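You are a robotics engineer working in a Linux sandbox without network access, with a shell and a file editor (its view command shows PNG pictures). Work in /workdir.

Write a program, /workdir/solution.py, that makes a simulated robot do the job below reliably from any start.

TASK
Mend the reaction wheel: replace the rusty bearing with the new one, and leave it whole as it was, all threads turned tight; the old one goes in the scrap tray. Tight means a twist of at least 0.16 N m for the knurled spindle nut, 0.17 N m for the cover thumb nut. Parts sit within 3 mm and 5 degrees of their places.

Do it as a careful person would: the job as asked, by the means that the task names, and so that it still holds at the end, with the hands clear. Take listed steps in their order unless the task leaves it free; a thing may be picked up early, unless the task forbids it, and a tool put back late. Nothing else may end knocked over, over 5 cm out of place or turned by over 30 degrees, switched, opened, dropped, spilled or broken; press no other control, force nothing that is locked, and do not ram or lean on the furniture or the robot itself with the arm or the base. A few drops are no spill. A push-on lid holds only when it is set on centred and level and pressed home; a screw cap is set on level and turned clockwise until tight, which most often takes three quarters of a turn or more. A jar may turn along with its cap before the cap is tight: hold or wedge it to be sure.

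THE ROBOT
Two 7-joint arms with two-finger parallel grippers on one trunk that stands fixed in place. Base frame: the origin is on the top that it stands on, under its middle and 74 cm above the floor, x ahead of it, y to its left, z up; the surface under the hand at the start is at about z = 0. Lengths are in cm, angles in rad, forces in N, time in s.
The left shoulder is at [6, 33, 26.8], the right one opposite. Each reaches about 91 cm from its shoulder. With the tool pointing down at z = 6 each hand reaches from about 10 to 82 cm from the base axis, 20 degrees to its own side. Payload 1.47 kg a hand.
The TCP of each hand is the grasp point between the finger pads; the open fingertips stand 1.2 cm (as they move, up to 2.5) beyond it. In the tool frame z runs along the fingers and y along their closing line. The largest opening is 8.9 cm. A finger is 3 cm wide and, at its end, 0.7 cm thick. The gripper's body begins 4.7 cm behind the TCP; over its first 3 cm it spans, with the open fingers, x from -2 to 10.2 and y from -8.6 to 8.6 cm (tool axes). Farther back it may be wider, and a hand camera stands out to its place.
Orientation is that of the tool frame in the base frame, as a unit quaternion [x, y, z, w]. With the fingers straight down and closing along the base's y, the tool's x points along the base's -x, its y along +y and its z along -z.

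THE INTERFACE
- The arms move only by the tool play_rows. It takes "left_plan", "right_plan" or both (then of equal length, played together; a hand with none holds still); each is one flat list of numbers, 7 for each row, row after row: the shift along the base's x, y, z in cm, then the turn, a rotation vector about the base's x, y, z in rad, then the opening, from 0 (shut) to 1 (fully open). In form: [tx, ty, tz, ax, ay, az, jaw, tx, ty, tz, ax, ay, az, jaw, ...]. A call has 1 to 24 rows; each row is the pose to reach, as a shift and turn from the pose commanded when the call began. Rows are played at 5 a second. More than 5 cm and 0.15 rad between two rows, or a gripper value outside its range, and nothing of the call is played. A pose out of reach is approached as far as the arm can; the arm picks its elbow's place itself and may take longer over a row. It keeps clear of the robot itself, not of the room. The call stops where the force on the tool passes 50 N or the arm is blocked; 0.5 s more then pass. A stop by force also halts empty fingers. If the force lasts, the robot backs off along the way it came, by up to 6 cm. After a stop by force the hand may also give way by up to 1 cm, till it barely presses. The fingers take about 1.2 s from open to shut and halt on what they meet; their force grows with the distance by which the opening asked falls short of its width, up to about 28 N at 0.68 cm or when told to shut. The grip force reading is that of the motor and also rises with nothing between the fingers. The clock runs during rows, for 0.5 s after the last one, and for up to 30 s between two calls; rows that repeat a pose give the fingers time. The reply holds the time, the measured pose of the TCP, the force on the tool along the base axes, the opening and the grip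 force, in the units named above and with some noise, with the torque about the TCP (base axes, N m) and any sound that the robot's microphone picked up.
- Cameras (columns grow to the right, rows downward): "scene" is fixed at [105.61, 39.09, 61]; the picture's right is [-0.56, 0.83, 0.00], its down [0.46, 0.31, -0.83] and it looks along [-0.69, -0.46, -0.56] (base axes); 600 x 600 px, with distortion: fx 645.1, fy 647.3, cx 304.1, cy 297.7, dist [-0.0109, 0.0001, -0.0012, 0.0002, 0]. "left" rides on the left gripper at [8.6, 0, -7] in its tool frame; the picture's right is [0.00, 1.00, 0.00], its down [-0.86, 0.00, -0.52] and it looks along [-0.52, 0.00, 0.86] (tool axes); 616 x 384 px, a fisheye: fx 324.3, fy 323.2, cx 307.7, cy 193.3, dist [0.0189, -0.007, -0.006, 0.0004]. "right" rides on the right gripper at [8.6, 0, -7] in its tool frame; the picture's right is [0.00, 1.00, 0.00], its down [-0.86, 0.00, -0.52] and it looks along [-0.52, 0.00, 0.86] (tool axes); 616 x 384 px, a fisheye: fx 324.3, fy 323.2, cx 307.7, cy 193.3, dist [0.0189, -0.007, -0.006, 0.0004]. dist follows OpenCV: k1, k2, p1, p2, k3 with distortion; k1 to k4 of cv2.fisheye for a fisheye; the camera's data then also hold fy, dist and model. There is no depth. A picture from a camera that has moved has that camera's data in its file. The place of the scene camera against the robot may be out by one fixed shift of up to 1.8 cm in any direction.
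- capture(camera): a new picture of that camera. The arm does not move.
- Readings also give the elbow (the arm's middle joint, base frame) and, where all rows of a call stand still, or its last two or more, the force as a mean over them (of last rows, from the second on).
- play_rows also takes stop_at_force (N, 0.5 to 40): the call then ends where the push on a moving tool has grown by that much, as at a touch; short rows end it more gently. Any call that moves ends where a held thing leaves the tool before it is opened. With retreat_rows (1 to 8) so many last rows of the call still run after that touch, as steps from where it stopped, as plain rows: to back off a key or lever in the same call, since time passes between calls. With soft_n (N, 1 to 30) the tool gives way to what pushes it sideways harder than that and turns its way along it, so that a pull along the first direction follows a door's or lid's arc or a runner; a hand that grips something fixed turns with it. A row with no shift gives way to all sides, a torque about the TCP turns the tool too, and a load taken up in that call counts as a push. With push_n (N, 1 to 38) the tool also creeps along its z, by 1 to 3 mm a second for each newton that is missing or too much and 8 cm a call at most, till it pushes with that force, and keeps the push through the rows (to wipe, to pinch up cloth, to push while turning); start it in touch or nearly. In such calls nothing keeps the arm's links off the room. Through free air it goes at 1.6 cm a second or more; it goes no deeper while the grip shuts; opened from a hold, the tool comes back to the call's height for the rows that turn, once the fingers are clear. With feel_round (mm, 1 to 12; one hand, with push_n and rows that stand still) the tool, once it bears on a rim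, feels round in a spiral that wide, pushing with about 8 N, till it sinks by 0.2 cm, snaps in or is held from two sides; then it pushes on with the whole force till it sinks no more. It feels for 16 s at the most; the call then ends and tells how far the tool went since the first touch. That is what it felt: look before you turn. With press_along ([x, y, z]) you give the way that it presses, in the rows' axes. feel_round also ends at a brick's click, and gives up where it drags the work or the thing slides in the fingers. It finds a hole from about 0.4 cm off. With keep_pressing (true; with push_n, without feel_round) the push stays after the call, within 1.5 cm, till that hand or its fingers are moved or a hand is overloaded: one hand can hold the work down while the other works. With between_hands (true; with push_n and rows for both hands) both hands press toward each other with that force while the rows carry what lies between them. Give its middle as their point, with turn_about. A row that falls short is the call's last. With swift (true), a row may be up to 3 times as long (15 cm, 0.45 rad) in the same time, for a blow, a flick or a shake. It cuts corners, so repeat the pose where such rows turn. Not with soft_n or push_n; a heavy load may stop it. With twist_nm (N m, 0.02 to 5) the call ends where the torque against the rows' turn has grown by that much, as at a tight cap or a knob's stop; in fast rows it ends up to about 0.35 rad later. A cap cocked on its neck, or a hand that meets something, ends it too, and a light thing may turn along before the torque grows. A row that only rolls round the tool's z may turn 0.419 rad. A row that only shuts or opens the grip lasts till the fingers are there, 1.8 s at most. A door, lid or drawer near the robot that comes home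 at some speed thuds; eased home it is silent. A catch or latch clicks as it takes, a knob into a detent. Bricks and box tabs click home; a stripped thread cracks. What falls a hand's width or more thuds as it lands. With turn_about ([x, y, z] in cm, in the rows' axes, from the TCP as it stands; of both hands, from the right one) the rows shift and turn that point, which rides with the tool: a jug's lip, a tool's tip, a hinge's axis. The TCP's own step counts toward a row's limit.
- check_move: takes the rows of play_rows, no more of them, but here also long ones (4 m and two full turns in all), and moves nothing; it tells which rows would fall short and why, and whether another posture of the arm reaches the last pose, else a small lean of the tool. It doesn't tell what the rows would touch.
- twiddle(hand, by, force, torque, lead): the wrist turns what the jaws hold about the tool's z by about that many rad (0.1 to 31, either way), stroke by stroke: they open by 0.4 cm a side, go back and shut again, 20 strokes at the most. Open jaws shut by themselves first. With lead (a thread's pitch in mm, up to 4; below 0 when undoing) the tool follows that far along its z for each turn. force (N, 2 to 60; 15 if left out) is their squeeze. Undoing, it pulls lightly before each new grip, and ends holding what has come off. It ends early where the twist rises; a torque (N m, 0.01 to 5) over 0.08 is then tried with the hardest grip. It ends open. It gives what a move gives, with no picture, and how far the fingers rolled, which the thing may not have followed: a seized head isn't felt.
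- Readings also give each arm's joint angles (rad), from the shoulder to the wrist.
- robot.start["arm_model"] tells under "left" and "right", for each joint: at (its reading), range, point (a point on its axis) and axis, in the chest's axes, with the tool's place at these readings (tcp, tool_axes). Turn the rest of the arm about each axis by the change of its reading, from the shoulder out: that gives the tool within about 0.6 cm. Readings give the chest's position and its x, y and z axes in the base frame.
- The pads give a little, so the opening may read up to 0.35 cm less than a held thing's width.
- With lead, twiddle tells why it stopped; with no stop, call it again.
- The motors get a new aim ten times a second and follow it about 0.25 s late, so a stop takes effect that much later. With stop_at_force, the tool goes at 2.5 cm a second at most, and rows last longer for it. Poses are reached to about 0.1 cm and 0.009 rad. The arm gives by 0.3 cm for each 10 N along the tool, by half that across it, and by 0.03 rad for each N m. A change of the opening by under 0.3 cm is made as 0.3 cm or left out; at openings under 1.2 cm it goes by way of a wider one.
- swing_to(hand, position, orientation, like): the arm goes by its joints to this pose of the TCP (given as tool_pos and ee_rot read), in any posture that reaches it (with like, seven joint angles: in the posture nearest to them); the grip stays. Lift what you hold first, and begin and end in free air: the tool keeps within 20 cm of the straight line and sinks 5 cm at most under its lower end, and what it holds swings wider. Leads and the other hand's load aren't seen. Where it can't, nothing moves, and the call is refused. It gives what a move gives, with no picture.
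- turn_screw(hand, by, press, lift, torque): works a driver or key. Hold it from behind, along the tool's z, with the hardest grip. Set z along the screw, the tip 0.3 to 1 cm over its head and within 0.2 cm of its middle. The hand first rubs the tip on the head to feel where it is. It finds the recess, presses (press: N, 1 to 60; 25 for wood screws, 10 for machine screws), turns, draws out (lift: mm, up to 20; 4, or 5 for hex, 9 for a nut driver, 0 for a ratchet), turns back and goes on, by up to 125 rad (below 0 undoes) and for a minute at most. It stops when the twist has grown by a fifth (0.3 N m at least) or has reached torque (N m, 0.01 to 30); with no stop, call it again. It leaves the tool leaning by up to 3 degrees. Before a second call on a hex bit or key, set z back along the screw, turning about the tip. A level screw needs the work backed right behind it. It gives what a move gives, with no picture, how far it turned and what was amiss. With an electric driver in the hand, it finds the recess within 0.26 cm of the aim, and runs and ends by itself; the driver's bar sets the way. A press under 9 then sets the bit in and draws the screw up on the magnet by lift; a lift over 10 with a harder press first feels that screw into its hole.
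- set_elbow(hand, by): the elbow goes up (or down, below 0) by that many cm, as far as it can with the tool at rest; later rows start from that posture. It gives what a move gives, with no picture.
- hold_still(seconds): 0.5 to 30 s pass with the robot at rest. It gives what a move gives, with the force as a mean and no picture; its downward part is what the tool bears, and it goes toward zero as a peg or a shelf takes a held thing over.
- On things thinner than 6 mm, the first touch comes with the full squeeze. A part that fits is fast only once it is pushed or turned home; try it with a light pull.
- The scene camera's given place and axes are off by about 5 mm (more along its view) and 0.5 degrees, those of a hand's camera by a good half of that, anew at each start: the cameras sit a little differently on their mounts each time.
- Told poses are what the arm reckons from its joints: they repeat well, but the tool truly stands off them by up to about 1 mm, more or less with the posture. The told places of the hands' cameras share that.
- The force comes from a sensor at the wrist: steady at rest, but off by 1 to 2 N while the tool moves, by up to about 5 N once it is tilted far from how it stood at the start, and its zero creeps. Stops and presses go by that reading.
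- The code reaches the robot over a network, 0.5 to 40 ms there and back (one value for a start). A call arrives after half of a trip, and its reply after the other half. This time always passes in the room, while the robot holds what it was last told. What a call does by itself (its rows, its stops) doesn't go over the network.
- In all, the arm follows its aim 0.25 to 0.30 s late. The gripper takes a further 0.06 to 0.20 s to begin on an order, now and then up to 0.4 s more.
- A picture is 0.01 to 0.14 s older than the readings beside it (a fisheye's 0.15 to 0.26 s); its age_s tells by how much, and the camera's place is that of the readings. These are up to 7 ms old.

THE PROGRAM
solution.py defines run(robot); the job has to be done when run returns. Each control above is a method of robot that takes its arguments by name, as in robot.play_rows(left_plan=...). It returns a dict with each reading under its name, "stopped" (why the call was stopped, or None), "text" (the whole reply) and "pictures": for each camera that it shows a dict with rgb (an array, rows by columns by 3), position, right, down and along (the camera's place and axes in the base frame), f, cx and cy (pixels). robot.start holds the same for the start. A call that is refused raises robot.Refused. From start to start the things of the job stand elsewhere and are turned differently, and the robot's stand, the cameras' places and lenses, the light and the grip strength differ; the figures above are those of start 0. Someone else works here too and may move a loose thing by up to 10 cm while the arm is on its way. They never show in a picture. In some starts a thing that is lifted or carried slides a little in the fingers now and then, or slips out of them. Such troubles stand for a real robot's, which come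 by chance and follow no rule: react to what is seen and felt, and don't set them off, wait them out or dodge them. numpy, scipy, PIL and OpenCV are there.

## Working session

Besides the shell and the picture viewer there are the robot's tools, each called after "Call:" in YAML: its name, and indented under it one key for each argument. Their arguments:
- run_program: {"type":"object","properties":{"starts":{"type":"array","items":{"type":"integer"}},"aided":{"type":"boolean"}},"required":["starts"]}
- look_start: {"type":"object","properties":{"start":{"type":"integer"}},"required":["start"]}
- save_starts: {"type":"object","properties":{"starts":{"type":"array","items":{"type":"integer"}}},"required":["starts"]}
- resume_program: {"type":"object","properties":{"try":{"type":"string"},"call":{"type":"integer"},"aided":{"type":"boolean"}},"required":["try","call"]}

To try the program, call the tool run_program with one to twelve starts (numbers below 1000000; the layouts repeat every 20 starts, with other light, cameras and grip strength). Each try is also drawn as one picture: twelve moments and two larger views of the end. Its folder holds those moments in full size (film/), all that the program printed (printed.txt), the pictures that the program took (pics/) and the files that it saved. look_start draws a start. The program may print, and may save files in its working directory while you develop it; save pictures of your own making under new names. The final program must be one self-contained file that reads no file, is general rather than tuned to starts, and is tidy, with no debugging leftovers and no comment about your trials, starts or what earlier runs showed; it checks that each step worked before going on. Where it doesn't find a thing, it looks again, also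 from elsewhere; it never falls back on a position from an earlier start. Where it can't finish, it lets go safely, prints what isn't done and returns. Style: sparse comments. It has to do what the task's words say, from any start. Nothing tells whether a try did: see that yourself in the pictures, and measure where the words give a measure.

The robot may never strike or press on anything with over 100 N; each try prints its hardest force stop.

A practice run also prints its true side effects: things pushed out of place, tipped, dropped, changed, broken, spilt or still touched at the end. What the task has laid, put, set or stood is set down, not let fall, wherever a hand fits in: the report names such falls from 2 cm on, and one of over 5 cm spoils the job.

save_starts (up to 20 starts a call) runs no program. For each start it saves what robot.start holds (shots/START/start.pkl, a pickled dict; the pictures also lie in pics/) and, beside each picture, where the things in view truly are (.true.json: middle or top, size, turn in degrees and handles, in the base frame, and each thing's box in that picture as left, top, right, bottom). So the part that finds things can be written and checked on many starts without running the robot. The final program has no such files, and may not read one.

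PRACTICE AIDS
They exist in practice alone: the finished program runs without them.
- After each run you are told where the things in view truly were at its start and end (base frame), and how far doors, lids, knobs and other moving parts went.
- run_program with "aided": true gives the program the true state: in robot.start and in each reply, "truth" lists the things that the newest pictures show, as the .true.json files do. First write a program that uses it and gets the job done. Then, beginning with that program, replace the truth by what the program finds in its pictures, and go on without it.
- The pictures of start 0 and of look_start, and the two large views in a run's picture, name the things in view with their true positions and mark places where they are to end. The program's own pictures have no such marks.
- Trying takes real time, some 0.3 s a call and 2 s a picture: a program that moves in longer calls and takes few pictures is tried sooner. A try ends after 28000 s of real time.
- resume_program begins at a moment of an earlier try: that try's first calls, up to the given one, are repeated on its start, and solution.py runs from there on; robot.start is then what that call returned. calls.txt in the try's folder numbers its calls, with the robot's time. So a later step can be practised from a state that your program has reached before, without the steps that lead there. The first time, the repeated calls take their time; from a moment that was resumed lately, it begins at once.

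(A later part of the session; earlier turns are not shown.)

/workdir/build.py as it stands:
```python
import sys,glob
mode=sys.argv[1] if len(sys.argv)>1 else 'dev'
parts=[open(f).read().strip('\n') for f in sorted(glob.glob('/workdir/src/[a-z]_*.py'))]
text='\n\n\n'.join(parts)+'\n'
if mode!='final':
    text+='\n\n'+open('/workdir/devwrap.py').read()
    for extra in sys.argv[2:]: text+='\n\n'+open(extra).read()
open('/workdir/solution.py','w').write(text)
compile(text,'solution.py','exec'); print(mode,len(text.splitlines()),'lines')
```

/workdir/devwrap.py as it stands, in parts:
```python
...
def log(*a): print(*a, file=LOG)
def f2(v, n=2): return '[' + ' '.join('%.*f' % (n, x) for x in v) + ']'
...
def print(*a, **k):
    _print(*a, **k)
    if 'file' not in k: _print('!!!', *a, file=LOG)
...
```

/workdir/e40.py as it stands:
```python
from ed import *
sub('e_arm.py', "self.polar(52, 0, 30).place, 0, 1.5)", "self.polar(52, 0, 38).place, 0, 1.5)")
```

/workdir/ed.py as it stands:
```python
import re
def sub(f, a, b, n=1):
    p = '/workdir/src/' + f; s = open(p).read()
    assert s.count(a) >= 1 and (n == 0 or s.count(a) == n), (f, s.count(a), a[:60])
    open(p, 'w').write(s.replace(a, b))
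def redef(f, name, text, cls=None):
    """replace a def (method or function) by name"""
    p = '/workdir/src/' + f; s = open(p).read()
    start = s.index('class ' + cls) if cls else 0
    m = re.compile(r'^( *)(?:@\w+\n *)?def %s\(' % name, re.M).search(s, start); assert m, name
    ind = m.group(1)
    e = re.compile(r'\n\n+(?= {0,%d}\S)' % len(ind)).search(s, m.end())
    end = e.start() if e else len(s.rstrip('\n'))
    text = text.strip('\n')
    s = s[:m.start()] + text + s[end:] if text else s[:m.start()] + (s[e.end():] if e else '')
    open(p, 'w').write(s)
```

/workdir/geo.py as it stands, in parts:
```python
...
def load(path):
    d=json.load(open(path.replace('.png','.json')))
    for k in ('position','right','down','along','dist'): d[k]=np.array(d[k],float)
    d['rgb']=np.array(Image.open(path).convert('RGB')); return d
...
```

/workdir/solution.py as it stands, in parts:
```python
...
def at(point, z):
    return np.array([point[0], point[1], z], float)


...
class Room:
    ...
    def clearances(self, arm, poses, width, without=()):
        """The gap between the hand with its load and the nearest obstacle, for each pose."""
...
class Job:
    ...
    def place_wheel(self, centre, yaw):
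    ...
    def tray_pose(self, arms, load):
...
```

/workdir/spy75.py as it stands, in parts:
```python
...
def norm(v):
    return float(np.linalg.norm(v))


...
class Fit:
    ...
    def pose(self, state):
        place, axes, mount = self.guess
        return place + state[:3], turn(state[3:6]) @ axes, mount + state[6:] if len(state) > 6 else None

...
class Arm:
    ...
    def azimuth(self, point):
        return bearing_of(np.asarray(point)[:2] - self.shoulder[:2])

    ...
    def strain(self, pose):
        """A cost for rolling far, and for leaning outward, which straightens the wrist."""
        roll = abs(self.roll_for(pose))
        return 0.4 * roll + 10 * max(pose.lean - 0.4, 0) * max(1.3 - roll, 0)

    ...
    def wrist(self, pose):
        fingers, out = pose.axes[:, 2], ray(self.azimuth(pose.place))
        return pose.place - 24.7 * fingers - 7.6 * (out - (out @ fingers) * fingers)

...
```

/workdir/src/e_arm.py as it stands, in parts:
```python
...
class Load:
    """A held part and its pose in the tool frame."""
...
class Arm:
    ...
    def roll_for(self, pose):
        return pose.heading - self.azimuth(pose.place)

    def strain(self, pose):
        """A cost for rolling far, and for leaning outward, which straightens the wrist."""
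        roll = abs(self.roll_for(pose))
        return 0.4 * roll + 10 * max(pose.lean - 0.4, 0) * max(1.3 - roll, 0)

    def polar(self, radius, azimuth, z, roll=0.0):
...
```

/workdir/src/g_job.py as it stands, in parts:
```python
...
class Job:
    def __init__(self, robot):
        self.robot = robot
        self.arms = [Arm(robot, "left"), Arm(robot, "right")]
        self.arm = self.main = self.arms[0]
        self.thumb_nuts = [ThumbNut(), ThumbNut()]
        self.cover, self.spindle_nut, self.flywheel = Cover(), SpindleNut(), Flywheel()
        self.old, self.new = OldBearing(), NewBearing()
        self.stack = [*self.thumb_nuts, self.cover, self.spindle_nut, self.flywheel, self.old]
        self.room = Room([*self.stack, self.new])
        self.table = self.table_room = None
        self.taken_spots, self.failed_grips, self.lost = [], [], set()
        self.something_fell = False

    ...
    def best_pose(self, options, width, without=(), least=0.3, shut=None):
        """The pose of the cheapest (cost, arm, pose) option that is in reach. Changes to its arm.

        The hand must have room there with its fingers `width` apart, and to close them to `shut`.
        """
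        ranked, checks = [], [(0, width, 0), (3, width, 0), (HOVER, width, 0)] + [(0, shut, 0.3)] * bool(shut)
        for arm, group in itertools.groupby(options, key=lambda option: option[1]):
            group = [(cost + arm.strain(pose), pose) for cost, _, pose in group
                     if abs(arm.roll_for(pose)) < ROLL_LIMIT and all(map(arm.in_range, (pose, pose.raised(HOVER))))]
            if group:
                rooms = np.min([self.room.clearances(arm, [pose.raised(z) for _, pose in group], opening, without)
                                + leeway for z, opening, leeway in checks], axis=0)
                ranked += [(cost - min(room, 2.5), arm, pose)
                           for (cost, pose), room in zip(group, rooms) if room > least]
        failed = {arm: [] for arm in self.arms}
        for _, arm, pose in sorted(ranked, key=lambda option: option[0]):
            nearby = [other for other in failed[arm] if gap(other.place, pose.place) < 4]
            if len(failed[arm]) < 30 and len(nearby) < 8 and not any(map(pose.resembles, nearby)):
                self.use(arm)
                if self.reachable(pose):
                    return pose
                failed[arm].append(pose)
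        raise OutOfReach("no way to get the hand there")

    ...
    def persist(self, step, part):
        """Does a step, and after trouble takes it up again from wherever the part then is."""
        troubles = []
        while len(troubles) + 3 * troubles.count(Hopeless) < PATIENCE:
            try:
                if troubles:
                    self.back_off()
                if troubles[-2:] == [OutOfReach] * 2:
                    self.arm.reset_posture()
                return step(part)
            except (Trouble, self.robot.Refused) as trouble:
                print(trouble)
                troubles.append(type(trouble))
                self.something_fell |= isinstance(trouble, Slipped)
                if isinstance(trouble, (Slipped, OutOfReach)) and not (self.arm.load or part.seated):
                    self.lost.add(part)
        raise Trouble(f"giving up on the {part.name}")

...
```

Call:
run_program:
  starts: [541,550,551,552,553,554,555,556,557,558,559]

```text
start 541: the program ran to its end; ended at 1029 s after 548 calls; force stops 0; side effects: none; picture: runs/075_start541/film.png
truly, at the start (base frame, cm): new bearing middle [54.2, 34.7, 0.7], turned 31.0 degrees; domed wheel cover middle [29.6, 20.6, 6.9], turned -135.0 degrees; cover thumb nut middle [34.4, 25.5, 6.6], turned -135.0 degrees; cover thumb nut middle [24.7, 15.8, 6.6], turned -135.0 degrees; scrap top [14.6, -3.8, 0.4], turned -162.0 degrees; leaflet middle [52.5, 10.0, 13.3], turned -127.0 degrees; scrap tray middle [14.6, -3.8, 1.3], turned -162.0 degrees
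truly, at the end (base frame, cm): domed wheel cover middle [29.6, 20.6, 6.9], turned -135.0 degrees; cover thumb nut middle [34.4, 25.5, 6.6], turned -41.0 degrees; cover thumb nut middle [24.7, 15.8, 6.6], turned -24.0 degrees; rusty bearing middle [14.7, -3.7, 1.1], turned -166.0 degrees; scrap top [14.6, -3.8, 0.4], turned -162.0 degrees
the flywheel slipped out of the fingers
The wheel is mended and the rusty bearing lies in the tray.

start 550: the program ran to its end; ended at 1009 s after 530 calls; force stops 0; side effects: none; picture: runs/075_start550/film.png
truly, at the start (base frame, cm): new bearing middle [28.5, 40.4, 0.7], turned 24.0 degrees; domed wheel cover middle [21.3, 10.5, 6.9], turned -90.0 degrees; cover thumb nut middle [21.3, 17.3, 6.6], turned -90.0 degrees; cover thumb nut middle [21.3, 3.7, 6.6], turned -90.0 degrees; scrap top [19.1, -22.6, 0.4], turned -78.0 degrees; leaflet middle [48.3, 5.5, 13.3], turned -81.0 degrees; wiring chart middle [78.6, 10.5, 13.3], turned 90.0 degrees
truly, at the end (base frame, cm): domed wheel cover middle [21.3, 10.4, 6.9], turned -90.0 degrees; cover thumb nut middle [21.3, 17.3, 6.6], turned 17.0 degrees; cover thumb nut middle [21.3, 3.7, 6.6], turned 18.0 degrees; rusty bearing middle [19.2, -22.8, 1.1], turned -159.0 degrees; scrap top [19.1, -22.6, 0.4], turned -78.0 degrees
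The wheel is mended and the rusty bearing lies in the tray.

start 551: the program ran to its end; ended at 936 s after 501 calls; force stops 0; side effects: none; picture: runs/075_start551/film.png
truly, at the start (base frame, cm): new bearing middle [39.8, 27.7, 0.7], turned -130.0 degrees; domed wheel cover middle [29.6, 20.6, 6.9], turned -135.0 degrees; cover thumb nut middle [34.4, 25.5, 6.6], turned -135.0 degrees; cover thumb nut middle [24.7, 15.8, 6.6], turned -135.0 degrees; scrap top [17.3, 6.1, 0.4], turned -81.0 degrees; leaflet middle [44.3, 0.5, 13.3], turned -131.0 degrees; scrap tray middle [17.3, 6.1, 1.3], turned -81.0 degrees
truly, at the end (base frame, cm): domed wheel cover middle [29.5, 20.7, 6.9], turned -135.0 degrees; cover thumb nut middle [34.4, 25.5, 6.6], turned -27.0 degrees; cover thumb nut middle [24.7, 15.8, 6.6], turned -35.0 degrees; rusty bearing middle [17.1, 6.1, 1.1], turned -106.0 degrees; scrap top [17.4, 6.1, 0.4], turned -81.0 degrees
The wheel is mended and the rusty bearing lies in the tray.

start 552: the simulator could not run this start; take another

start 553: the program ran to its end; ended at 1005 s after 537 calls; force stops 0; side effects: none; picture: runs/075_start553/film.png
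truly, at the start (base frame, cm): new bearing middle [29.6, 21.5, 0.7], turned -69.0 degrees; domed wheel cover middle [22.5, 13.6, 6.9], turned -135.0 degrees; cover thumb nut middle [27.3, 18.4, 6.6], turned -135.0 degrees; cover thumb nut middle [17.7, 8.8, 6.6], turned -135.0 degrees; scrap top [9.7, -17.4, 0.4], turned -150.0 degrees; leaflet middle [44.7, -3.1, 13.3], turned -146.0 degrees; wiring chart middle [63.0, -27.0, 13.3], turned 45.0 degrees
truly, at the end (base frame, cm): domed wheel cover middle [22.5, 13.6, 6.9], turned -135.0 degrees; cover thumb nut middle [27.3, 18.4, 6.6], turned -14.0 degrees; cover thumb nut middle [17.7, 8.8, 6.6], turned -19.0 degrees; rusty bearing middle [9.5, -17.6, 1.1], turned -96.0 degrees; scrap top [9.7, -17.4, 0.4], turned -150.0 degrees
the right arm fell short
the right arm fell short
The wheel is mended and the rusty bearing lies in the tray.

start 554: the program ran to its end; ended at 986 s after 525 calls; force stops 0; side effects: none; picture: runs/075_start554/film.png
truly, at the start (base frame, cm): new bearing middle [70.8, -1.6, 0.7], turned 92.0 degrees; domed wheel cover middle [55.5, 3.7, 6.9], turned -180.0 degrees; cover thumb nut middle [62.3, 3.7, 6.6], turned -180.0 degrees; cover thumb nut middle [48.7, 3.7, 6.6], turned -180.0 degrees; scrap top [37.8, 7.5, 0.4], turned 148.0 degrees; leaflet middle [62.5, -18.3, 13.3], turned 174.0 degrees; scrap tray middle [37.8, 7.5, 1.3], turned 148.0 degrees; wiring chart middle [55.5, -53.6, 13.3], turned 0.0 degrees
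truly, at the end (base frame, cm): domed wheel cover middle [55.5, 3.7, 6.9], turned 180.0 degrees; cover thumb nut middle [62.3, 3.7, 6.6], turned -73.0 degrees; cover thumb nut middle [48.7, 3.7, 6.6], turned -73.0 degrees; rusty bearing middle [37.7, 7.6, 1.1], turned 103.0 degrees; scrap top [37.8, 7.5, 0.4], turned 148.0 degrees; wiring chart middle [55.5, -53.6, 13.3], turned 0.0 degrees
The wheel is mended and the rusty bearing lies in the tray.

start 555: the program ran to its end; ended at 983 s after 514 calls; force stops 0; side effects: none; picture: runs/075_start555/film.png
truly, at the start (base frame, cm): new bearing middle [36.5, 14.8, 0.7], turned 29.0 degrees; domed wheel cover middle [45.5, 3.7, 6.9], turned -180.0 degrees; cover thumb nut middle [52.3, 3.7, 6.6], turned -180.0 degrees; cover thumb nut middle [38.7, 3.7, 6.6], turned -180.0 degrees; scrap top [23.2, 9.9, 0.4], turned 160.0 degrees; leaflet middle [55.4, -15.0, 13.3], turned -180.0 degrees; scrap tray middle [23.2, 9.9, 1.3], turned 160.0 degrees
truly, at the end (base frame, cm): domed wheel cover middle [45.6, 3.8, 6.9], turned -180.0 degrees; cover thumb nut middle [52.3, 3.7, 6.6], turned -117.0 degrees; cover thumb nut middle [38.7, 3.7, 6.6], turned -88.0 degrees; rusty bearing middle [23.2, 10.3, 1.1], turned 113.0 degrees; scrap top [23.2, 9.9, 0.4], turned 160.0 degrees; wiring chart middle [45.5, -53.6, 13.3], turned 0.0 degrees
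The wheel is mended and the rusty bearing lies in the tray.

start 556: the program ran to its end; ended at 984 s after 501 calls; force stops 0; side effects: none; picture: runs/075_start556/film.png
truly, at the start (base frame, cm): new bearing middle [43.5, 29.0, 0.7], turned -34.0 degrees; domed wheel cover middle [29.6, 13.6, 6.9], turned -135.0 degrees; cover thumb nut middle [34.4, 18.4, 6.6], turned -135.0 degrees; cover thumb nut middle [24.7, 8.8, 6.6], turned -135.0 degrees; scrap top [21.0, -0.3, 0.4], turned 109.0 degrees; leaflet middle [45.9, -5.0, 13.3], turned -130.0 degrees; scrap tray middle [21.0, -0.3, 1.3], turned 109.0 degrees
truly, at the end (base frame, cm): domed wheel cover middle [29.6, 13.6, 6.9], turned -135.0 degrees; cover thumb nut middle [34.4, 18.4, 6.6], turned -76.0 degrees; cover thumb nut middle [24.7, 8.8, 6.6], turned -20.0 degrees; rusty bearing middle [21.2, -0.2, 1.1], turned -82.0 degrees; scrap top [21.0, -0.3, 0.4], turned 109.0 degrees
The wheel is mended and the rusty bearing lies in the tray.

start 557: the program ran to its end; ended at 1042 s after 533 calls; force stops 0; side effects: none; picture: runs/075_start557/film.png
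truly, at the start (base frame, cm): new bearing middle [38.5, 14.3, 0.7], turned -36.0 degrees; domed wheel cover middle [29.6, 20.6, 6.9], turned -135.0 degrees; cover thumb nut middle [34.4, 25.5, 6.6], turned -135.0 degrees; cover thumb nut middle [24.7, 15.8, 6.6], turned -135.0 degrees; scrap top [13.7, 8.2, 0.4], turned -180.0 degrees; leaflet middle [51.2, 4.6, 13.3], turned -133.0 degrees; scrap tray middle [13.7, 8.2, 1.3], turned -180.0 degrees
truly, at the end (base frame, cm): domed wheel cover middle [29.5, 20.6, 6.9], turned -135.0 degrees; cover thumb nut middle [34.4, 25.5, 6.6], turned -33.0 degrees; cover thumb nut middle [24.7, 15.8, 6.6], turned -28.0 degrees; rusty bearing middle [13.7, 8.4, 1.1], turned 165.0 degrees; scrap top [13.7, 8.2, 0.4], turned -180.0 degrees
the rusty bearing slipped out of the fingers
The wheel is mended and the rusty bearing lies in the tray.

start 558: the program ran to its end; ended at 1049 s after 574 calls; force stops 0; side effects: none; picture: runs/075_start558/film.png
truly, at the start (base frame, cm): new bearing middle [69.0, 6.2, 0.7], turned 26.0 degrees; domed wheel cover middle [55.5, 3.7, 6.9], turned -180.0 degrees; cover thumb nut middle [62.3, 3.7, 6.6], turned -180.0 degrees; cover thumb nut middle [48.7, 3.7, 6.6], turned -180.0 degrees; scrap top [28.3, -6.3, 0.4], turned 152.0 degrees; leaflet middle [64.2, -21.3, 13.3], turned -170.0 degrees; scrap tray middle [28.3, -6.3, 1.3], turned 152.0 degrees; wiring chart middle [55.5, -53.6, 13.3], turned 0.0 degrees
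truly, at the end (base frame, cm): domed wheel cover middle [55.6, 3.8, 6.9], turned 180.0 degrees; cover thumb nut middle [62.3, 3.7, 6.6], turned -78.0 degrees; cover thumb nut middle [48.7, 3.7, 6.6], turned -69.0 degrees; rusty bearing middle [28.3, -6.2, 1.1], turned 99.0 degrees; scrap top [28.3, -6.3, 0.4], turned 152.0 degrees; wiring chart middle [55.5, -53.6, 13.3], turned 0.0 degrees
the fingers missed the flywheel
The wheel is mended and the rusty bearing lies in the tray.

start 559: the program ran to its end; ended at 981 s after 513 calls; force stops 0; side effects: none; picture: runs/075_start559/film.png
truly, at the start (base frame, cm): new bearing middle [44.3, 29.7, 0.7], turned 6.0 degrees; domed wheel cover middle [33.1, 17.1, 6.9], turned -135.0 degrees; cover thumb nut middle [37.9, 21.9, 6.6], turned -135.0 degrees; cover thumb nut middle [28.3, 12.3, 6.6], turned -135.0 degrees; scrap top [14.6, 2.4, 0.4], turned -144.0 degrees; leaflet middle [53.0, 1.0, 13.3], turned -144.0 degrees; scrap tray middle [14.6, 2.4, 1.3], turned -144.0 degrees; wiring chart middle [73.6, -23.4, 13.3], turned 45.0 degrees
truly, at the end (base frame, cm): domed wheel cover middle [33.0, 17.1, 6.9], turned -135.0 degrees; cover thumb nut middle [37.9, 21.9, 6.6], turned -23.0 degrees; cover thumb nut middle [28.3, 12.3, 6.6], turned -36.0 degrees; rusty bearing middle [14.5, 2.5, 1.1], turned -145.0 degrees; scrap top [14.6, 2.4, 0.4], turned -144.0 degrees
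The wheel is mended and the rusty bearing lies in the tray.
```

```bash
cd /workdir; python3 - <<E
import re,json,glob
L=[l.split() for l in open('runs/075_start553/calls.txt')]
caps=[(int(l[0]),float(l[1])) for l in L if l[3]=='capture']
pics=sorted((p for p in glob.glob('runs/075_start553/pics/*.json') if not p.split('/')[-1].startswith('000')), key=lambda p:int(p.split('/')[-1].split('_')[0]))
out=[]
for (n,t),p in zip(caps,pics):
    d=json.load(open(p)); out.append('%s:%d:%ds(%.1f,%.1f,%d)'%(p.split('/')[-1][:5],n,t,*d['position']))
print(' '.join(out[16:]))
E
sed -n 222,300p runs/075_start553/calls.txt | awk '{printf "%s:%s:%s ", $1,$2,substr($4,1,5)}'; sed -n '/    def hold(self/,/def scrap/p' src/g_job.py
```

```text
108_l:88:142s(46.7,17.5,13) 116_l:95:151s(46.7,17.5,17) 158_l:130:242s(38.2,5.1,13) 166_l:137:250s(38.3,5.2,17) 183_l:152:269s(42.6,37.7,13) 190_l:159:279s(42.6,37.7,17) 228_l:192:366s(43.6,10.9,13) 235_l:199:375s(43.5,10.9,16) 250_l:213:392s(56.1,26.6,14) 258_l:220:401s(56.1,26.5,18) 277_r:238:427s(6.2,-7.6,18) 290_r:251:443s(6.3,-8.1,18) 306_r:266:463s(6.2,-8.0,18) 317_r:276:476s(6.2,-8.0,15) 326_l:285:491s(35.9,27.5,16) 340_l:298:506s(28.2,7.0,18) 349_l:307:524s(28.1,7.0,19) 356_l:313:529s(56.2,26.6,18) 367_l:324:542s(28.2,7.0,20) 375_l:331:554s(28.2,6.9,21) 381_l:337:560s(43.6,11.0,16) 395_l:351:578s(20.5,21.9,19) 430_l:383:670s(30.7,10.6,22) 436_l:389:675s(42.7,37.9,17) 447_l:399:690s(16.5,7.5,18) 454_l:406:699s(16.5,7.5,22) 460_l:412:704s(38.4,5.1,16) 474_l:426:721s(18.2,17.4,19) 513_l:462:848s(22.0,1.3,22) 519_l:468:853s(46.7,17.5,17) 534_l:482:870s(24.1,26.3,19) 573_l:519:972s(34.8,14.0,22) 588_l:534:999s(24.9,4.0,22)
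222:406.1:play_ 223:406.1:check 224:406.1:check 225:406.3:check 226:411.7:play_ 227:412.7:play_ 228:414.2:play_ 229:415.4:play_ 230:417.4:play_ 231:418.9:play_ 232:422.1:play_ 233:422.8:play_ 234:423.0:check 235:423.1:check 236:426.4:play_ 237:427.4:hold_ 238:427.5:captu 239:428.1:check 240:428.1:check 241:430.4:play_ 242:431.1:play_ 243:433.3:play_ 244:434.5:play_ 245:435.2:play_ 246:440.6:play_ 247:440.8:check 248:440.8:check 249:442.4:play_ 250:443.4:hold_ 251:443.4:captu 252:444.0:check 253:444.1:check 254:445.4:play_ 255:446.2:play_ 256:448.4:play_ 257:449.3:play_ 258:450.1:play_ 259:455.2:play_ 260:457.2:play_ 261:458.6:swing 262:458.8:check 263:459.0:check 264:462.6:play_ 265:463.6:hold_ 266:463.6:captu 267:464.2:check 268:464.2:check 269:465.6:play_ 270:466.4:play_ 271:468.5:play_ 272:472.7:play_ 273:473.6:play_ 274:475.6:play_ 275:476.6:hold_ 276:476.6:captu 277:477.2:check 278:482.5:play_ 279:484.5:play_ 280:484.5:check 281:484.7:check 282:488.9:play_ 283:490.1:play_ 284:491.1:hold_ 285:491.1:captu 286:492.3:play_ 287:493.4:play_ 288:494.4:play_ 289:495.4:play_ 290:496.3:play_ 291:498.3:play_ 292:499.9:play_ 293:500.8:play_ 294:500.8:check 295:500.9:check 296:505.1:play_ 297:506.1:hold_ 298:506.1:captu 299:506.9:play_ 300:507.9:play_     def hold(self, part, arms=None):
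        """Gets the part into a hand, from wherever it is."""
        if not self.arm.load:
            if part in self.lost:
                self.search(part)
            if part.seated and part.pitch:
                self.use(self.main)
                self.unscrew(part)
            else:
                self.pick_up(part, arms or self.arms)
        if part.large and abs(self.arm.load.lean) > 2:
            self.pass_over(part)

    def hold_well(self, part, arm):
        """Gets the part squarely into this hand, laying it down and taking it afresh as often as that needs."""
        for attempt in range(7):
            try:
                self.hold(part, [arm])
            except OutOfReach:
                self.hold(part)
            if self.arm is arm and not arm.load.askew:
                return
            if attempt > 1:
                self.taken_spots.append(part.centre)
            self.put_aside(part, {self.arm, arm})
        raise Trouble(f"the {part.name} cannot be taken upright")

    def scrap(self, part):
```

View /workdir/runs/075_start553/film.png

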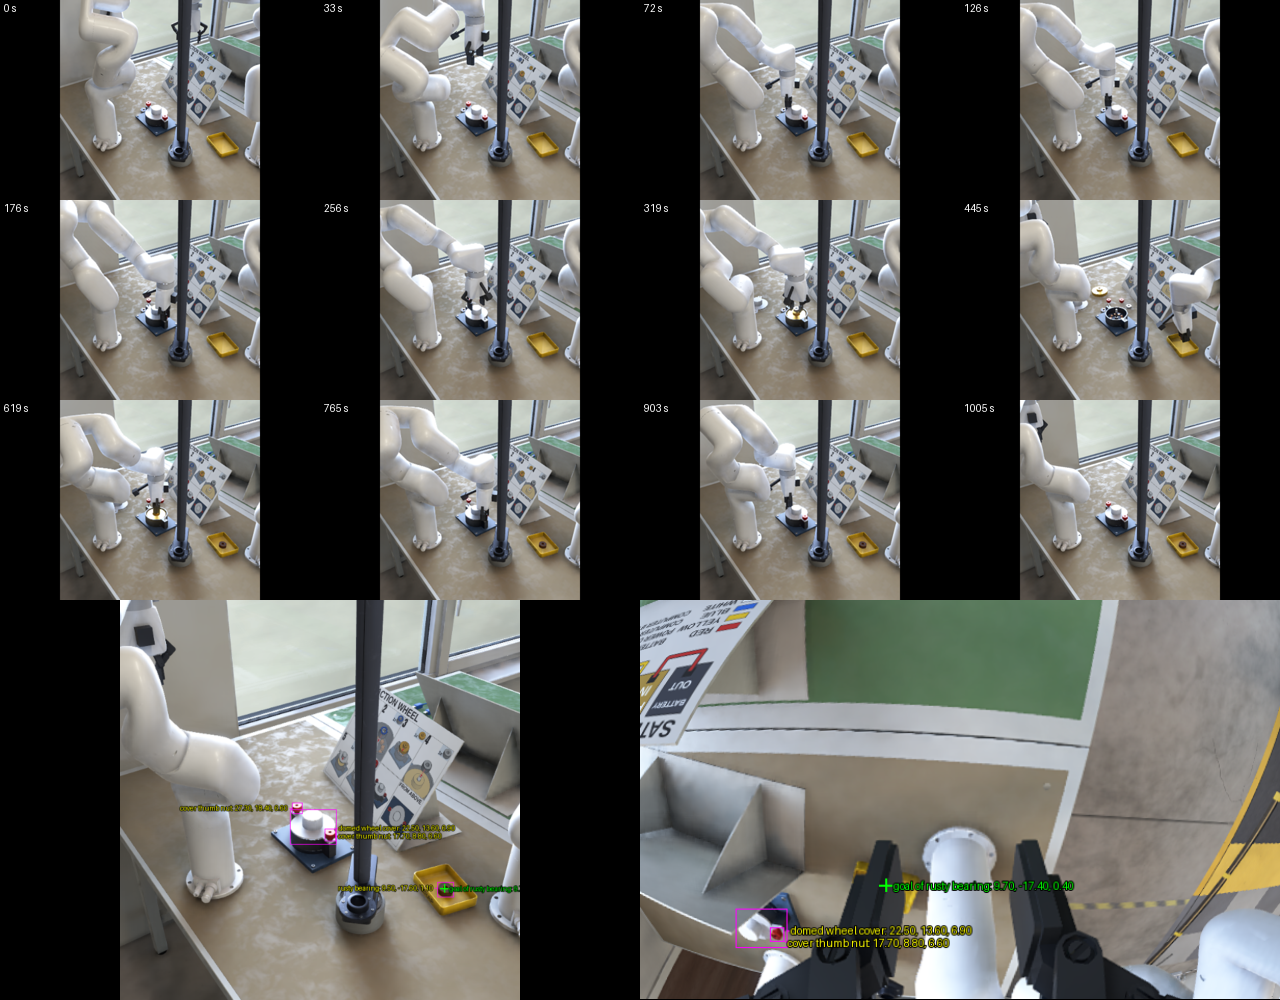

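```bash
cd /workdir && grep -l "fell short" runs/0[3-7]*/printed.txt | tr '\n' ' '; ls runs | grep -E "start[0-9]*[13579]3$|start13$" | tr '\n' ' '; cat > x_j.py <<'E'
def real_run(robot):
    s = robot._r.start
    log('start', f2(s['right_tool_pos']), f2(s['right_elbow']), f2(s['right_joint angles']), f2(s['right_ee_rot']), s['stopped'], s['text'][-700:])
    arm = Arm(robot, 'right')
    log(arm.pose.place, arm.pose.heading, arm.pose.lean, arm.azimuth(arm.place), norm(arm.wrist(arm.pose) - arm.shoulder))
    for dz in (-0.3, -0.6, -1, -1.5, -2):
        log(dz, robot._r.check_move(right_plan=[0, 0, dz, 0, 0, 0, 0])['text'][:300])
E
python3 build.py dev x_j.py; sed -n '/def lay_down/,/def hold(/p' src/g_job.py
```

```text
runs/040_start301/printed.txt runs/040_start306/printed.txt runs/042_start325/printed.txt runs/050_start413/printed.txt runs/075_start553/printed.txt 014_start13 019_start13 023_start13 025_start13 026_start13 027_start113 028_start133 037_start313 039_start313 040_start313 041_start333 050_start413 063_start513 073_start533 075_start553 dev 2377 lines
    def lay_down(self, pose, spot, spread):
        arm, part = self.arm, self.arm.load.part
        arm.go(pose.at_height(arm.pose.place[2]))
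        early = arm.feel_to(pose.place[2] + 0.7, 5, 0.45)
        if early and arm.pose.place[2] > pose.place[2] + (2.1 if arm.load.askew else 1.1):
            arm.go(pose.raised(5.0), 2)
            self.taken_spots.append(spot)
            raise Trouble(f"something lies where the {part.name} was to go")
        if not arm.feel_to(pose.place[2] - 1.2, 3.5, 0.17):
            arm.go(pose.raised(5.0), 2)
            self.taken_spots.append(spot)
            raise Trouble(f"nothing bears the {part.name} there")
        part.place, part.axes = spot, pose.axes @ arm.load.axes
        self.let_go(spread)

    def let_go(self, spread):
        arm = self.arm
        arm.load = None
        arm.set_opening(min(arm.width + spread, Arm.OPEN))
        arm.play([arm.pose.raised(z) for z in (0.6, 2, 4, HOVER - 1, HOVER, HOVER, HOVER)])

    def hold(self, part, arms=None):
```

Call:
resume_program:
  try: "075_start553"
  call: 244

```text
start 553: the program ran to its end; ended at 435 s after 5 calls; force stops 0; side effects: rw worn is still touched; picture: runs/076_start553/film.png
truly, at the start (base frame, cm): new bearing middle [29.6, 21.5, 0.7], turned -69.0 degrees; domed wheel cover middle [22.5, 13.6, 6.9], turned -135.0 degrees; cover thumb nut middle [27.3, 18.4, 6.6], turned -135.0 degrees; cover thumb nut middle [17.7, 8.8, 6.6], turned -135.0 degrees; scrap top [9.7, -17.4, 0.4], turned -150.0 degrees; leaflet middle [44.7, -3.1, 13.3], turned -146.0 degrees; wiring chart middle [63.0, -27.0, 13.3], turned 45.0 degrees
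truly, at the end (base frame, cm): new bearing middle [29.6, 21.5, 0.7], turned -69.0 degrees; brass flywheel middle [47.5, 27.6, 1.6], turned -93.0 degrees; domed wheel cover middle [34.1, 36.6, 1.7], turned 7.0 degrees; knurled spindle nut middle [35.1, 9.2, 0.8], turned -98.0 degrees; cover thumb nut middle [38.5, 20.6, 1.0], turned -117.0 degrees; cover thumb nut middle [39.5, 13.7, 1.0], turned -173.0 degrees; rusty bearing middle [9.7, -17.6, 2.0], turned -96.0 degrees; scrap top [9.7, -17.4, 0.4], turned -150.0 degrees; scrap tray middle [9.7, -17.4, 1.3], turned -150.0 degrees; leaflet middle [44.7, -3.1, 13.3], turned -146.0 degrees
```

```bash
cd /workdir && cp cand_075.py solution.py; cat runs/076_start553/log.txt | cut -c1-600
```

```text
start [9.59 -17.21 3.76] [-0.91 -44.20 53.51] [1.18 -0.62 0.41 3.16 0.23 0.76 -0.61] [0.57 0.82 -0.06 0.08] None s: [-0.044, -0.663, -0.421, 2.121, -0.251, 1.639, 0.3]
left_elbow: [-8.28, 34.51, 52.79]
right_tool_pos: [9.59, -17.21, 3.76]
right_ee_rot: [0.567, 0.817, -0.059, 0.081]
right_wrist_force: [0.0, -0.6, -1.0]
right_wrist_torque: [0.11, -0.01, 0.0]
right_grip_width: 3.2
right_gripper_force: 28.1
right_joint angles: [1.182, -0.616, 0.412, 3.159, 0.225, 0.757, -0.606]
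right_elbow: [-0.91, -44.2, 53.51]
right hand out of reach, approached as far as the arm can: row 3 (row 3: the arm would meet the robot's body; short by 0.3 cm and 0.0 rad)
right joints allow a turn about the tool's z of: [0.0, -3.316]
chest position: [0.0, 0.0, 26.79]
chest axes: [[1.0, 0.0, 0.0], [0.0, 1.0, 0.0], [0.0, 0.0, 1.0]]
[  9.59 -17.21   3.76] 1.9277548088718905 -0.20080633186750474 1.3472376081168793 13.449370217308958
-0.3 right hand would fall short: row 1 (row 1: the arm would meet the robot's body; short by 0.3 cm and 0.0 rad; another posture of the arm reaches the last pose)
-0.6 right hand would fall short: row 1 (row 1: the arm would meet the robot's body; short by 0.6 cm and 0.0 rad; another posture of the arm reaches the last pose)
-1 right hand would fall short: row 1 (row 1: the arm would meet the robot's body; short by 1.0 cm and 0.0 rad; another posture of the arm reaches the last pose)
-1.5 right hand would fall short: row 1 (row 1: the arm would meet the robot's body; short by 1.5 cm and 0.0 rad; another posture of the arm reaches the last pose)
-2 right hand would fall short: row 1 (row 1: the arm would meet the robot's body; short by 2.0 cm and 0.0 rad; another posture of the arm reaches the last pose)
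END calls 0 real 0 cpu 1
```

```bash
cd /workdir && cat > e44.py <<'E'
from ed import *
sub('e_arm.py', '''        """A cost for rolling far, and for leaning outward, which straightens the wrist."""
        roll = abs(self.roll_for(pose))
        return 0.4 * roll + 10 * max(pose.lean - 0.4, 0) * max(1.3 - roll, 0)
''', '''        """A cost for rolling far, for leaning outward, which straightens the wrist, and for folding the arm tight."""
        roll, fold = abs(self.roll_for(pose)), max(15.5 - norm(self.wrist(pose) - self.shoulder), 0)
        return 0.4 * roll + 10 * max(pose.lean - 0.4, 0) * max(1.3 - roll, 0) + 0.8 * fold
''')
E
python3 e44.py && python3 build.py final && cp solution.py cand_077.py && diff cand_075.py cand_077.py; awk 'length>120' solution.py | wc -l
cat > t67.py <<'E'
import sys, pickle, glob, importlib.util, numpy as np
np.set_printoptions(precision=2, suppress=True)
start = pickle.load(open(glob.glob('shots/*/start.pkl')[0], 'rb'))
class R:
    Refused = RuntimeError
R.start = start
for f in ('cand_075.py', 'cand_077.py'):
    spec = importlib.util.spec_from_file_location('S', f); S = importlib.util.module_from_spec(spec); spec.loader.exec_module(S)
    for name, wheel, wy, tray, ty in (('13', (22.5, 13.6), -135, (9.7, -17.4), -150), ('10', (21.3, 10.5), -90, (19.1, -22.6), -78), ('3', (21.3, 10.5), -90, (18.8, -22.1), -84), ('5', (26.3, 15.5), -90, (23.4, -18.5), -62), ('7', (8.7, -10.5), 90, (11.4, 12.7), -145), ('11', (29.6,20.6), -135, (17.3, 6.1), -81)):
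        job = S.Job(R); job.place_wheel(np.array(wheel), np.radians(wy)); job.room.tray, job.room.tray_yaw = S.at(tray, 0), np.radians(ty)
        job.main = job.arm = job.arms[name == '7']; job.use = lambda arm: setattr(job, 'arm', arm); job.reachable = lambda pose: True
        pose = job.tray_pose(job.arms, S.Load(job.old)); arm = job.arm
        print(f, name, arm.name, pose.place, 'roll %.2f lean %.2f wrist %.1f' % (arm.roll_for(pose), pose.lean, S.norm(arm.wrist(pose) - arm.shoulder)), 'room %.2f' % job.room.clearances(arm, [pose], 4.09)[0])
E
python3 t67.py
```

```text
final 2267 lines
1033,1035c1033,1035
<         """A cost for rolling far, and for leaning outward, which straightens the wrist."""
<         roll = abs(self.roll_for(pose))
<         return 0.4 * roll + 10 * max(pose.lean - 0.4, 0) * max(1.3 - roll, 0)
---
>         """A cost for rolling far, for leaning outward, which straightens the wrist, and for folding the arm tight."""
>         roll, fold = abs(self.roll_for(pose)), max(15.5 - norm(self.wrist(pose) - self.shoulder), 0)
>         return 0.4 * roll + 10 * max(pose.lean - 0.4, 0) * max(1.3 - roll, 0) + 0.8 * fold
0
cand_075.py 13 right [  9.51 -16.92   3.27] roll 0.58 lean -0.20 wrist 13.6 room 1.71
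cand_075.py 10 right [ 19.58 -22.41   3.27] roll -0.29 lean -0.20 wrist 14.8 room 1.70
cand_075.py 3 left [ 18.6  -18.72   3.39] roll -0.30 lean 0.35 wrist 38.5 room 0.42
cand_075.py 5 left [ 23.4 -18.5   3. ] roll -1.20 lean 0.00 wrist 46.8 room 1.96
cand_075.py 7 right [11.4 12.7  3. ] roll 0.60 lean 0.00 wrist 38.4 room 1.98
cand_075.py 11 left [17.3  6.1  3. ] roll 1.20 lean 0.00 wrist 21.6 room 1.98
cand_077.py 13 right [  9.51 -16.92   3.27] roll 0.58 lean -0.20 wrist 13.6 room 1.71
cand_077.py 10 right [ 19.58 -22.41   3.27] roll -0.29 lean -0.20 wrist 14.8 room 1.70
cand_077.py 3 left [ 18.6  -18.72   3.39] roll -0.30 lean 0.35 wrist 38.5 room 0.42
cand_077.py 5 left [ 23.4 -18.5   3. ] roll -1.20 lean 0.00 wrist 46.8 room 1.96
cand_077.py 7 right [11.4 12.7  3. ] roll 0.60 lean 0.00 wrist 38.4 room 1.98
cand_077.py 11 left [17.3  6.1  3. ] roll 1.20 lean 0.00 wrist 21.6 room 1.98
```

```bash
cd /workdir && cat > t68.py <<'E'
import sys, pickle, glob, importlib.util, numpy as np
np.set_printoptions(precision=2, suppress=True)
start = pickle.load(open(glob.glob('shots/*/start.pkl')[0], 'rb'))
class R:
    Refused = RuntimeError
R.start = start
spec = importlib.util.spec_from_file_location('S', 'cand_077.py'); S = importlib.util.module_from_spec(spec); spec.loader.exec_module(S)
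for name, wheel, wy, tray, ty in (('13', (22.5, 13.6), -135, (9.7, -17.4), -150), ('10', (21.3, 10.5), -90, (19.1, -22.6), -78)):
    job = S.Job(R); job.place_wheel(np.array(wheel), np.radians(wy)); job.room.tray, job.room.tray_yaw = S.at(tray, 0), np.radians(ty)
    job.main = job.arm = job.arms[0]; job.use = lambda arm: setattr(job, 'arm', arm)
    def reach(pose):
        arm = job.arm
        print(name, arm.name, pose.place, 'roll %.2f lean %.2f wrist %.1f' % (arm.roll_for(pose), pose.lean, S.norm(arm.wrist(pose) - arm.shoulder)), 'room %.2f' % job.room.clearances(arm, [pose], 4.09)[0], 'strain %.2f' % arm.strain(pose))
        return False
    job.reachable = reach
    try: job.tray_pose(job.arms, S.Load(job.old))
    except S.Trouble: pass
E
python3 t68.py; cat runs/050_start413/printed.txt
```

```text
13 right [  9.51 -16.92   3.27] roll 0.58 lean -0.20 wrist 13.6 room 1.71 strain 1.75
13 right [  9.82 -16.9    3.27] roll 0.00 lean -0.20 wrist 14.3 room 0.62 strain 0.94
13 right [ 12.28 -15.84   3.27] roll -0.58 lean -0.20 wrist 15.4 room 0.52 strain 0.35
13 right [  9.38 -16.57   3.39] roll 0.57 lean -0.35 wrist 17.8 room 0.68 strain 0.23
13 right [  9.91 -16.53   3.39] roll 0.00 lean -0.35 wrist 18.8 room 0.40 strain 0.00
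13 right [  9.06 -16.78   3.39] roll -2.15 lean 0.35 wrist 15.7 room 1.10 strain 0.86
13 right [ 10.51 -17.02   3.39] roll -0.86 lean -0.35 wrist 16.5 room 0.52 strain 0.34
13 right [ 10.08 -17.05   3.27] roll -0.58 lean -0.20 wrist 13.6 room 0.45 strain 1.75
13 right [  7.63 -17.76   3.39] roll 0.00 lean -0.35 wrist 17.2 room 0.27 strain 0.00
10 right [ 19.58 -22.41   3.27] roll -0.29 lean -0.20 wrist 14.8 room 1.70 strain 0.66
10 right [ 19.93 -22.28   3.39] roll -0.29 lean -0.35 wrist 19.2 room 1.37 strain 0.11
10 right [ 19.39 -22.17   3.27] roll 0.29 lean -0.20 wrist 14.8 room 0.61 strain 0.66
10 right [ 18.67 -19.65   3.27] roll 0.58 lean -0.20 wrist 15.5 room 0.27 strain 0.24
10 right [ 19.97 -22.8    3.39] roll -0.86 lean -0.35 wrist 17.1 room 0.81 strain 0.34
10 right [ 19.6  -21.86   3.39] roll 0.29 lean -0.35 wrist 19.2 room 0.40 strain 0.11
10 right [ 19.6  -22.72   3.27] roll -0.88 lean -0.20 wrist 13.4 room 1.09 strain 2.03
10 right [ 19.1  -21.71   3.39] roll 0.86 lean -0.35 wrist 17.1 room 0.40 strain 0.34
10 right [ 20.22 -24.39   3.39] roll 0.28 lean -0.35 wrist 18.3 room 0.26 strain 0.11
10 right [ 18.25 -18.95   3.45] roll -2.16 lean 0.50 wrist 21.0 room 0.39 strain 0.86
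10 right [ 20.01 -25.85   3.39] roll 1.56 lean 0.35 wrist 11.7 room 0.26 strain 3.70
10 right [ 19.82 -26.28   3.45] roll 1.28 lean 0.50 wrist 12.0 room 0.40 strain 3.32
the right arm fell short
The wheel is mended and the rusty bearing lies in the tray.
```

```bash
cd /workdir && cat > e45.py <<'E'
from ed import *
sub('e_arm.py', '''        """A cost for rolling far, for leaning outward, which straightens the wrist, and for folding the arm tight."""
        roll, fold = abs(self.roll_for(pose)), max(15.5 - norm(self.wrist(pose) - self.shoulder), 0)
        return 0.4 * roll + 10 * max(pose.lean - 0.4, 0) * max(1.3 - roll, 0) + 0.8 * fold
''', '''        """A cost for rolling far, and for leaning outward, which straightens the wrist."""
        roll = abs(self.roll_for(pose))
        return 0.4 * roll + 10 * max(pose.lean - 0.4, 0) * max(1.3 - roll, 0)
''')
sub('g_job.py', 'failed_grips', 'failed_poses', 0)
sub('g_job.py', '''        options = [(cost + 12 * (arm is not self.main) + 5 * sum(map(pose.resembles, self.failed_poses)), arm, pose)
''', '''        options = [(cost + 12 * (arm is not self.main), arm, pose)
''')
sub('g_job.py', '''            group = [(cost + arm.strain(pose), pose) for cost, _, pose in group
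''', '''            group = [(cost + arm.strain(pose) + 5 * sum(map(pose.resembles, self.failed_poses)), pose)
                     for cost, _, pose in group
''')
sub('g_job.py', '''                self.something_fell |= isinstance(trouble, Slipped)
''', '''                self.something_fell |= isinstance(trouble, Slipped)
                if isinstance(trouble, OutOfReach):
                    self.failed_poses.append(self.arm.pose)
''')
E
python3 e45.py && python3 build.py final && cp solution.py cand_077.py && diff cand_075.py cand_077.py; awk 'length>120' solution.py | wc -l; python3 -m pyflakes solution.py 2>/dev/null
```

```text
final 2270 lines
1360c1360
<         self.taken_spots, self.failed_grips, self.lost = [], [], set()
---
>         self.taken_spots, self.failed_poses, self.lost = [], [], set()
1411c1411,1412
<             group = [(cost + arm.strain(pose), pose) for cost, _, pose in group
---
>             group = [(cost + arm.strain(pose) + 5 * sum(map(pose.resembles, self.failed_poses)), pose)
>                      for cost, _, pose in group
1666c1667
<         options = [(cost + 12 * (arm is not self.main) + 5 * sum(map(pose.resembles, self.failed_grips)), arm, pose)
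---
>         options = [(cost + 12 * (arm is not self.main), arm, pose)
1691c1692
<                     - 5 * sum(gap(goal, other.place) < 4 for other in self.failed_grips))
---
>                     - 5 * sum(gap(goal, other.place) < 4 for other in self.failed_poses))
1694c1695
<         self.failed_grips.append(pose)
---
>         self.failed_poses.append(pose)
1749c1750
<             self.failed_grips.append(pose)
---
>             self.failed_poses.append(pose)
2232a2234,2235
>                 if isinstance(trouble, OutOfReach):
>                     self.failed_poses.append(self.arm.pose)
0
```

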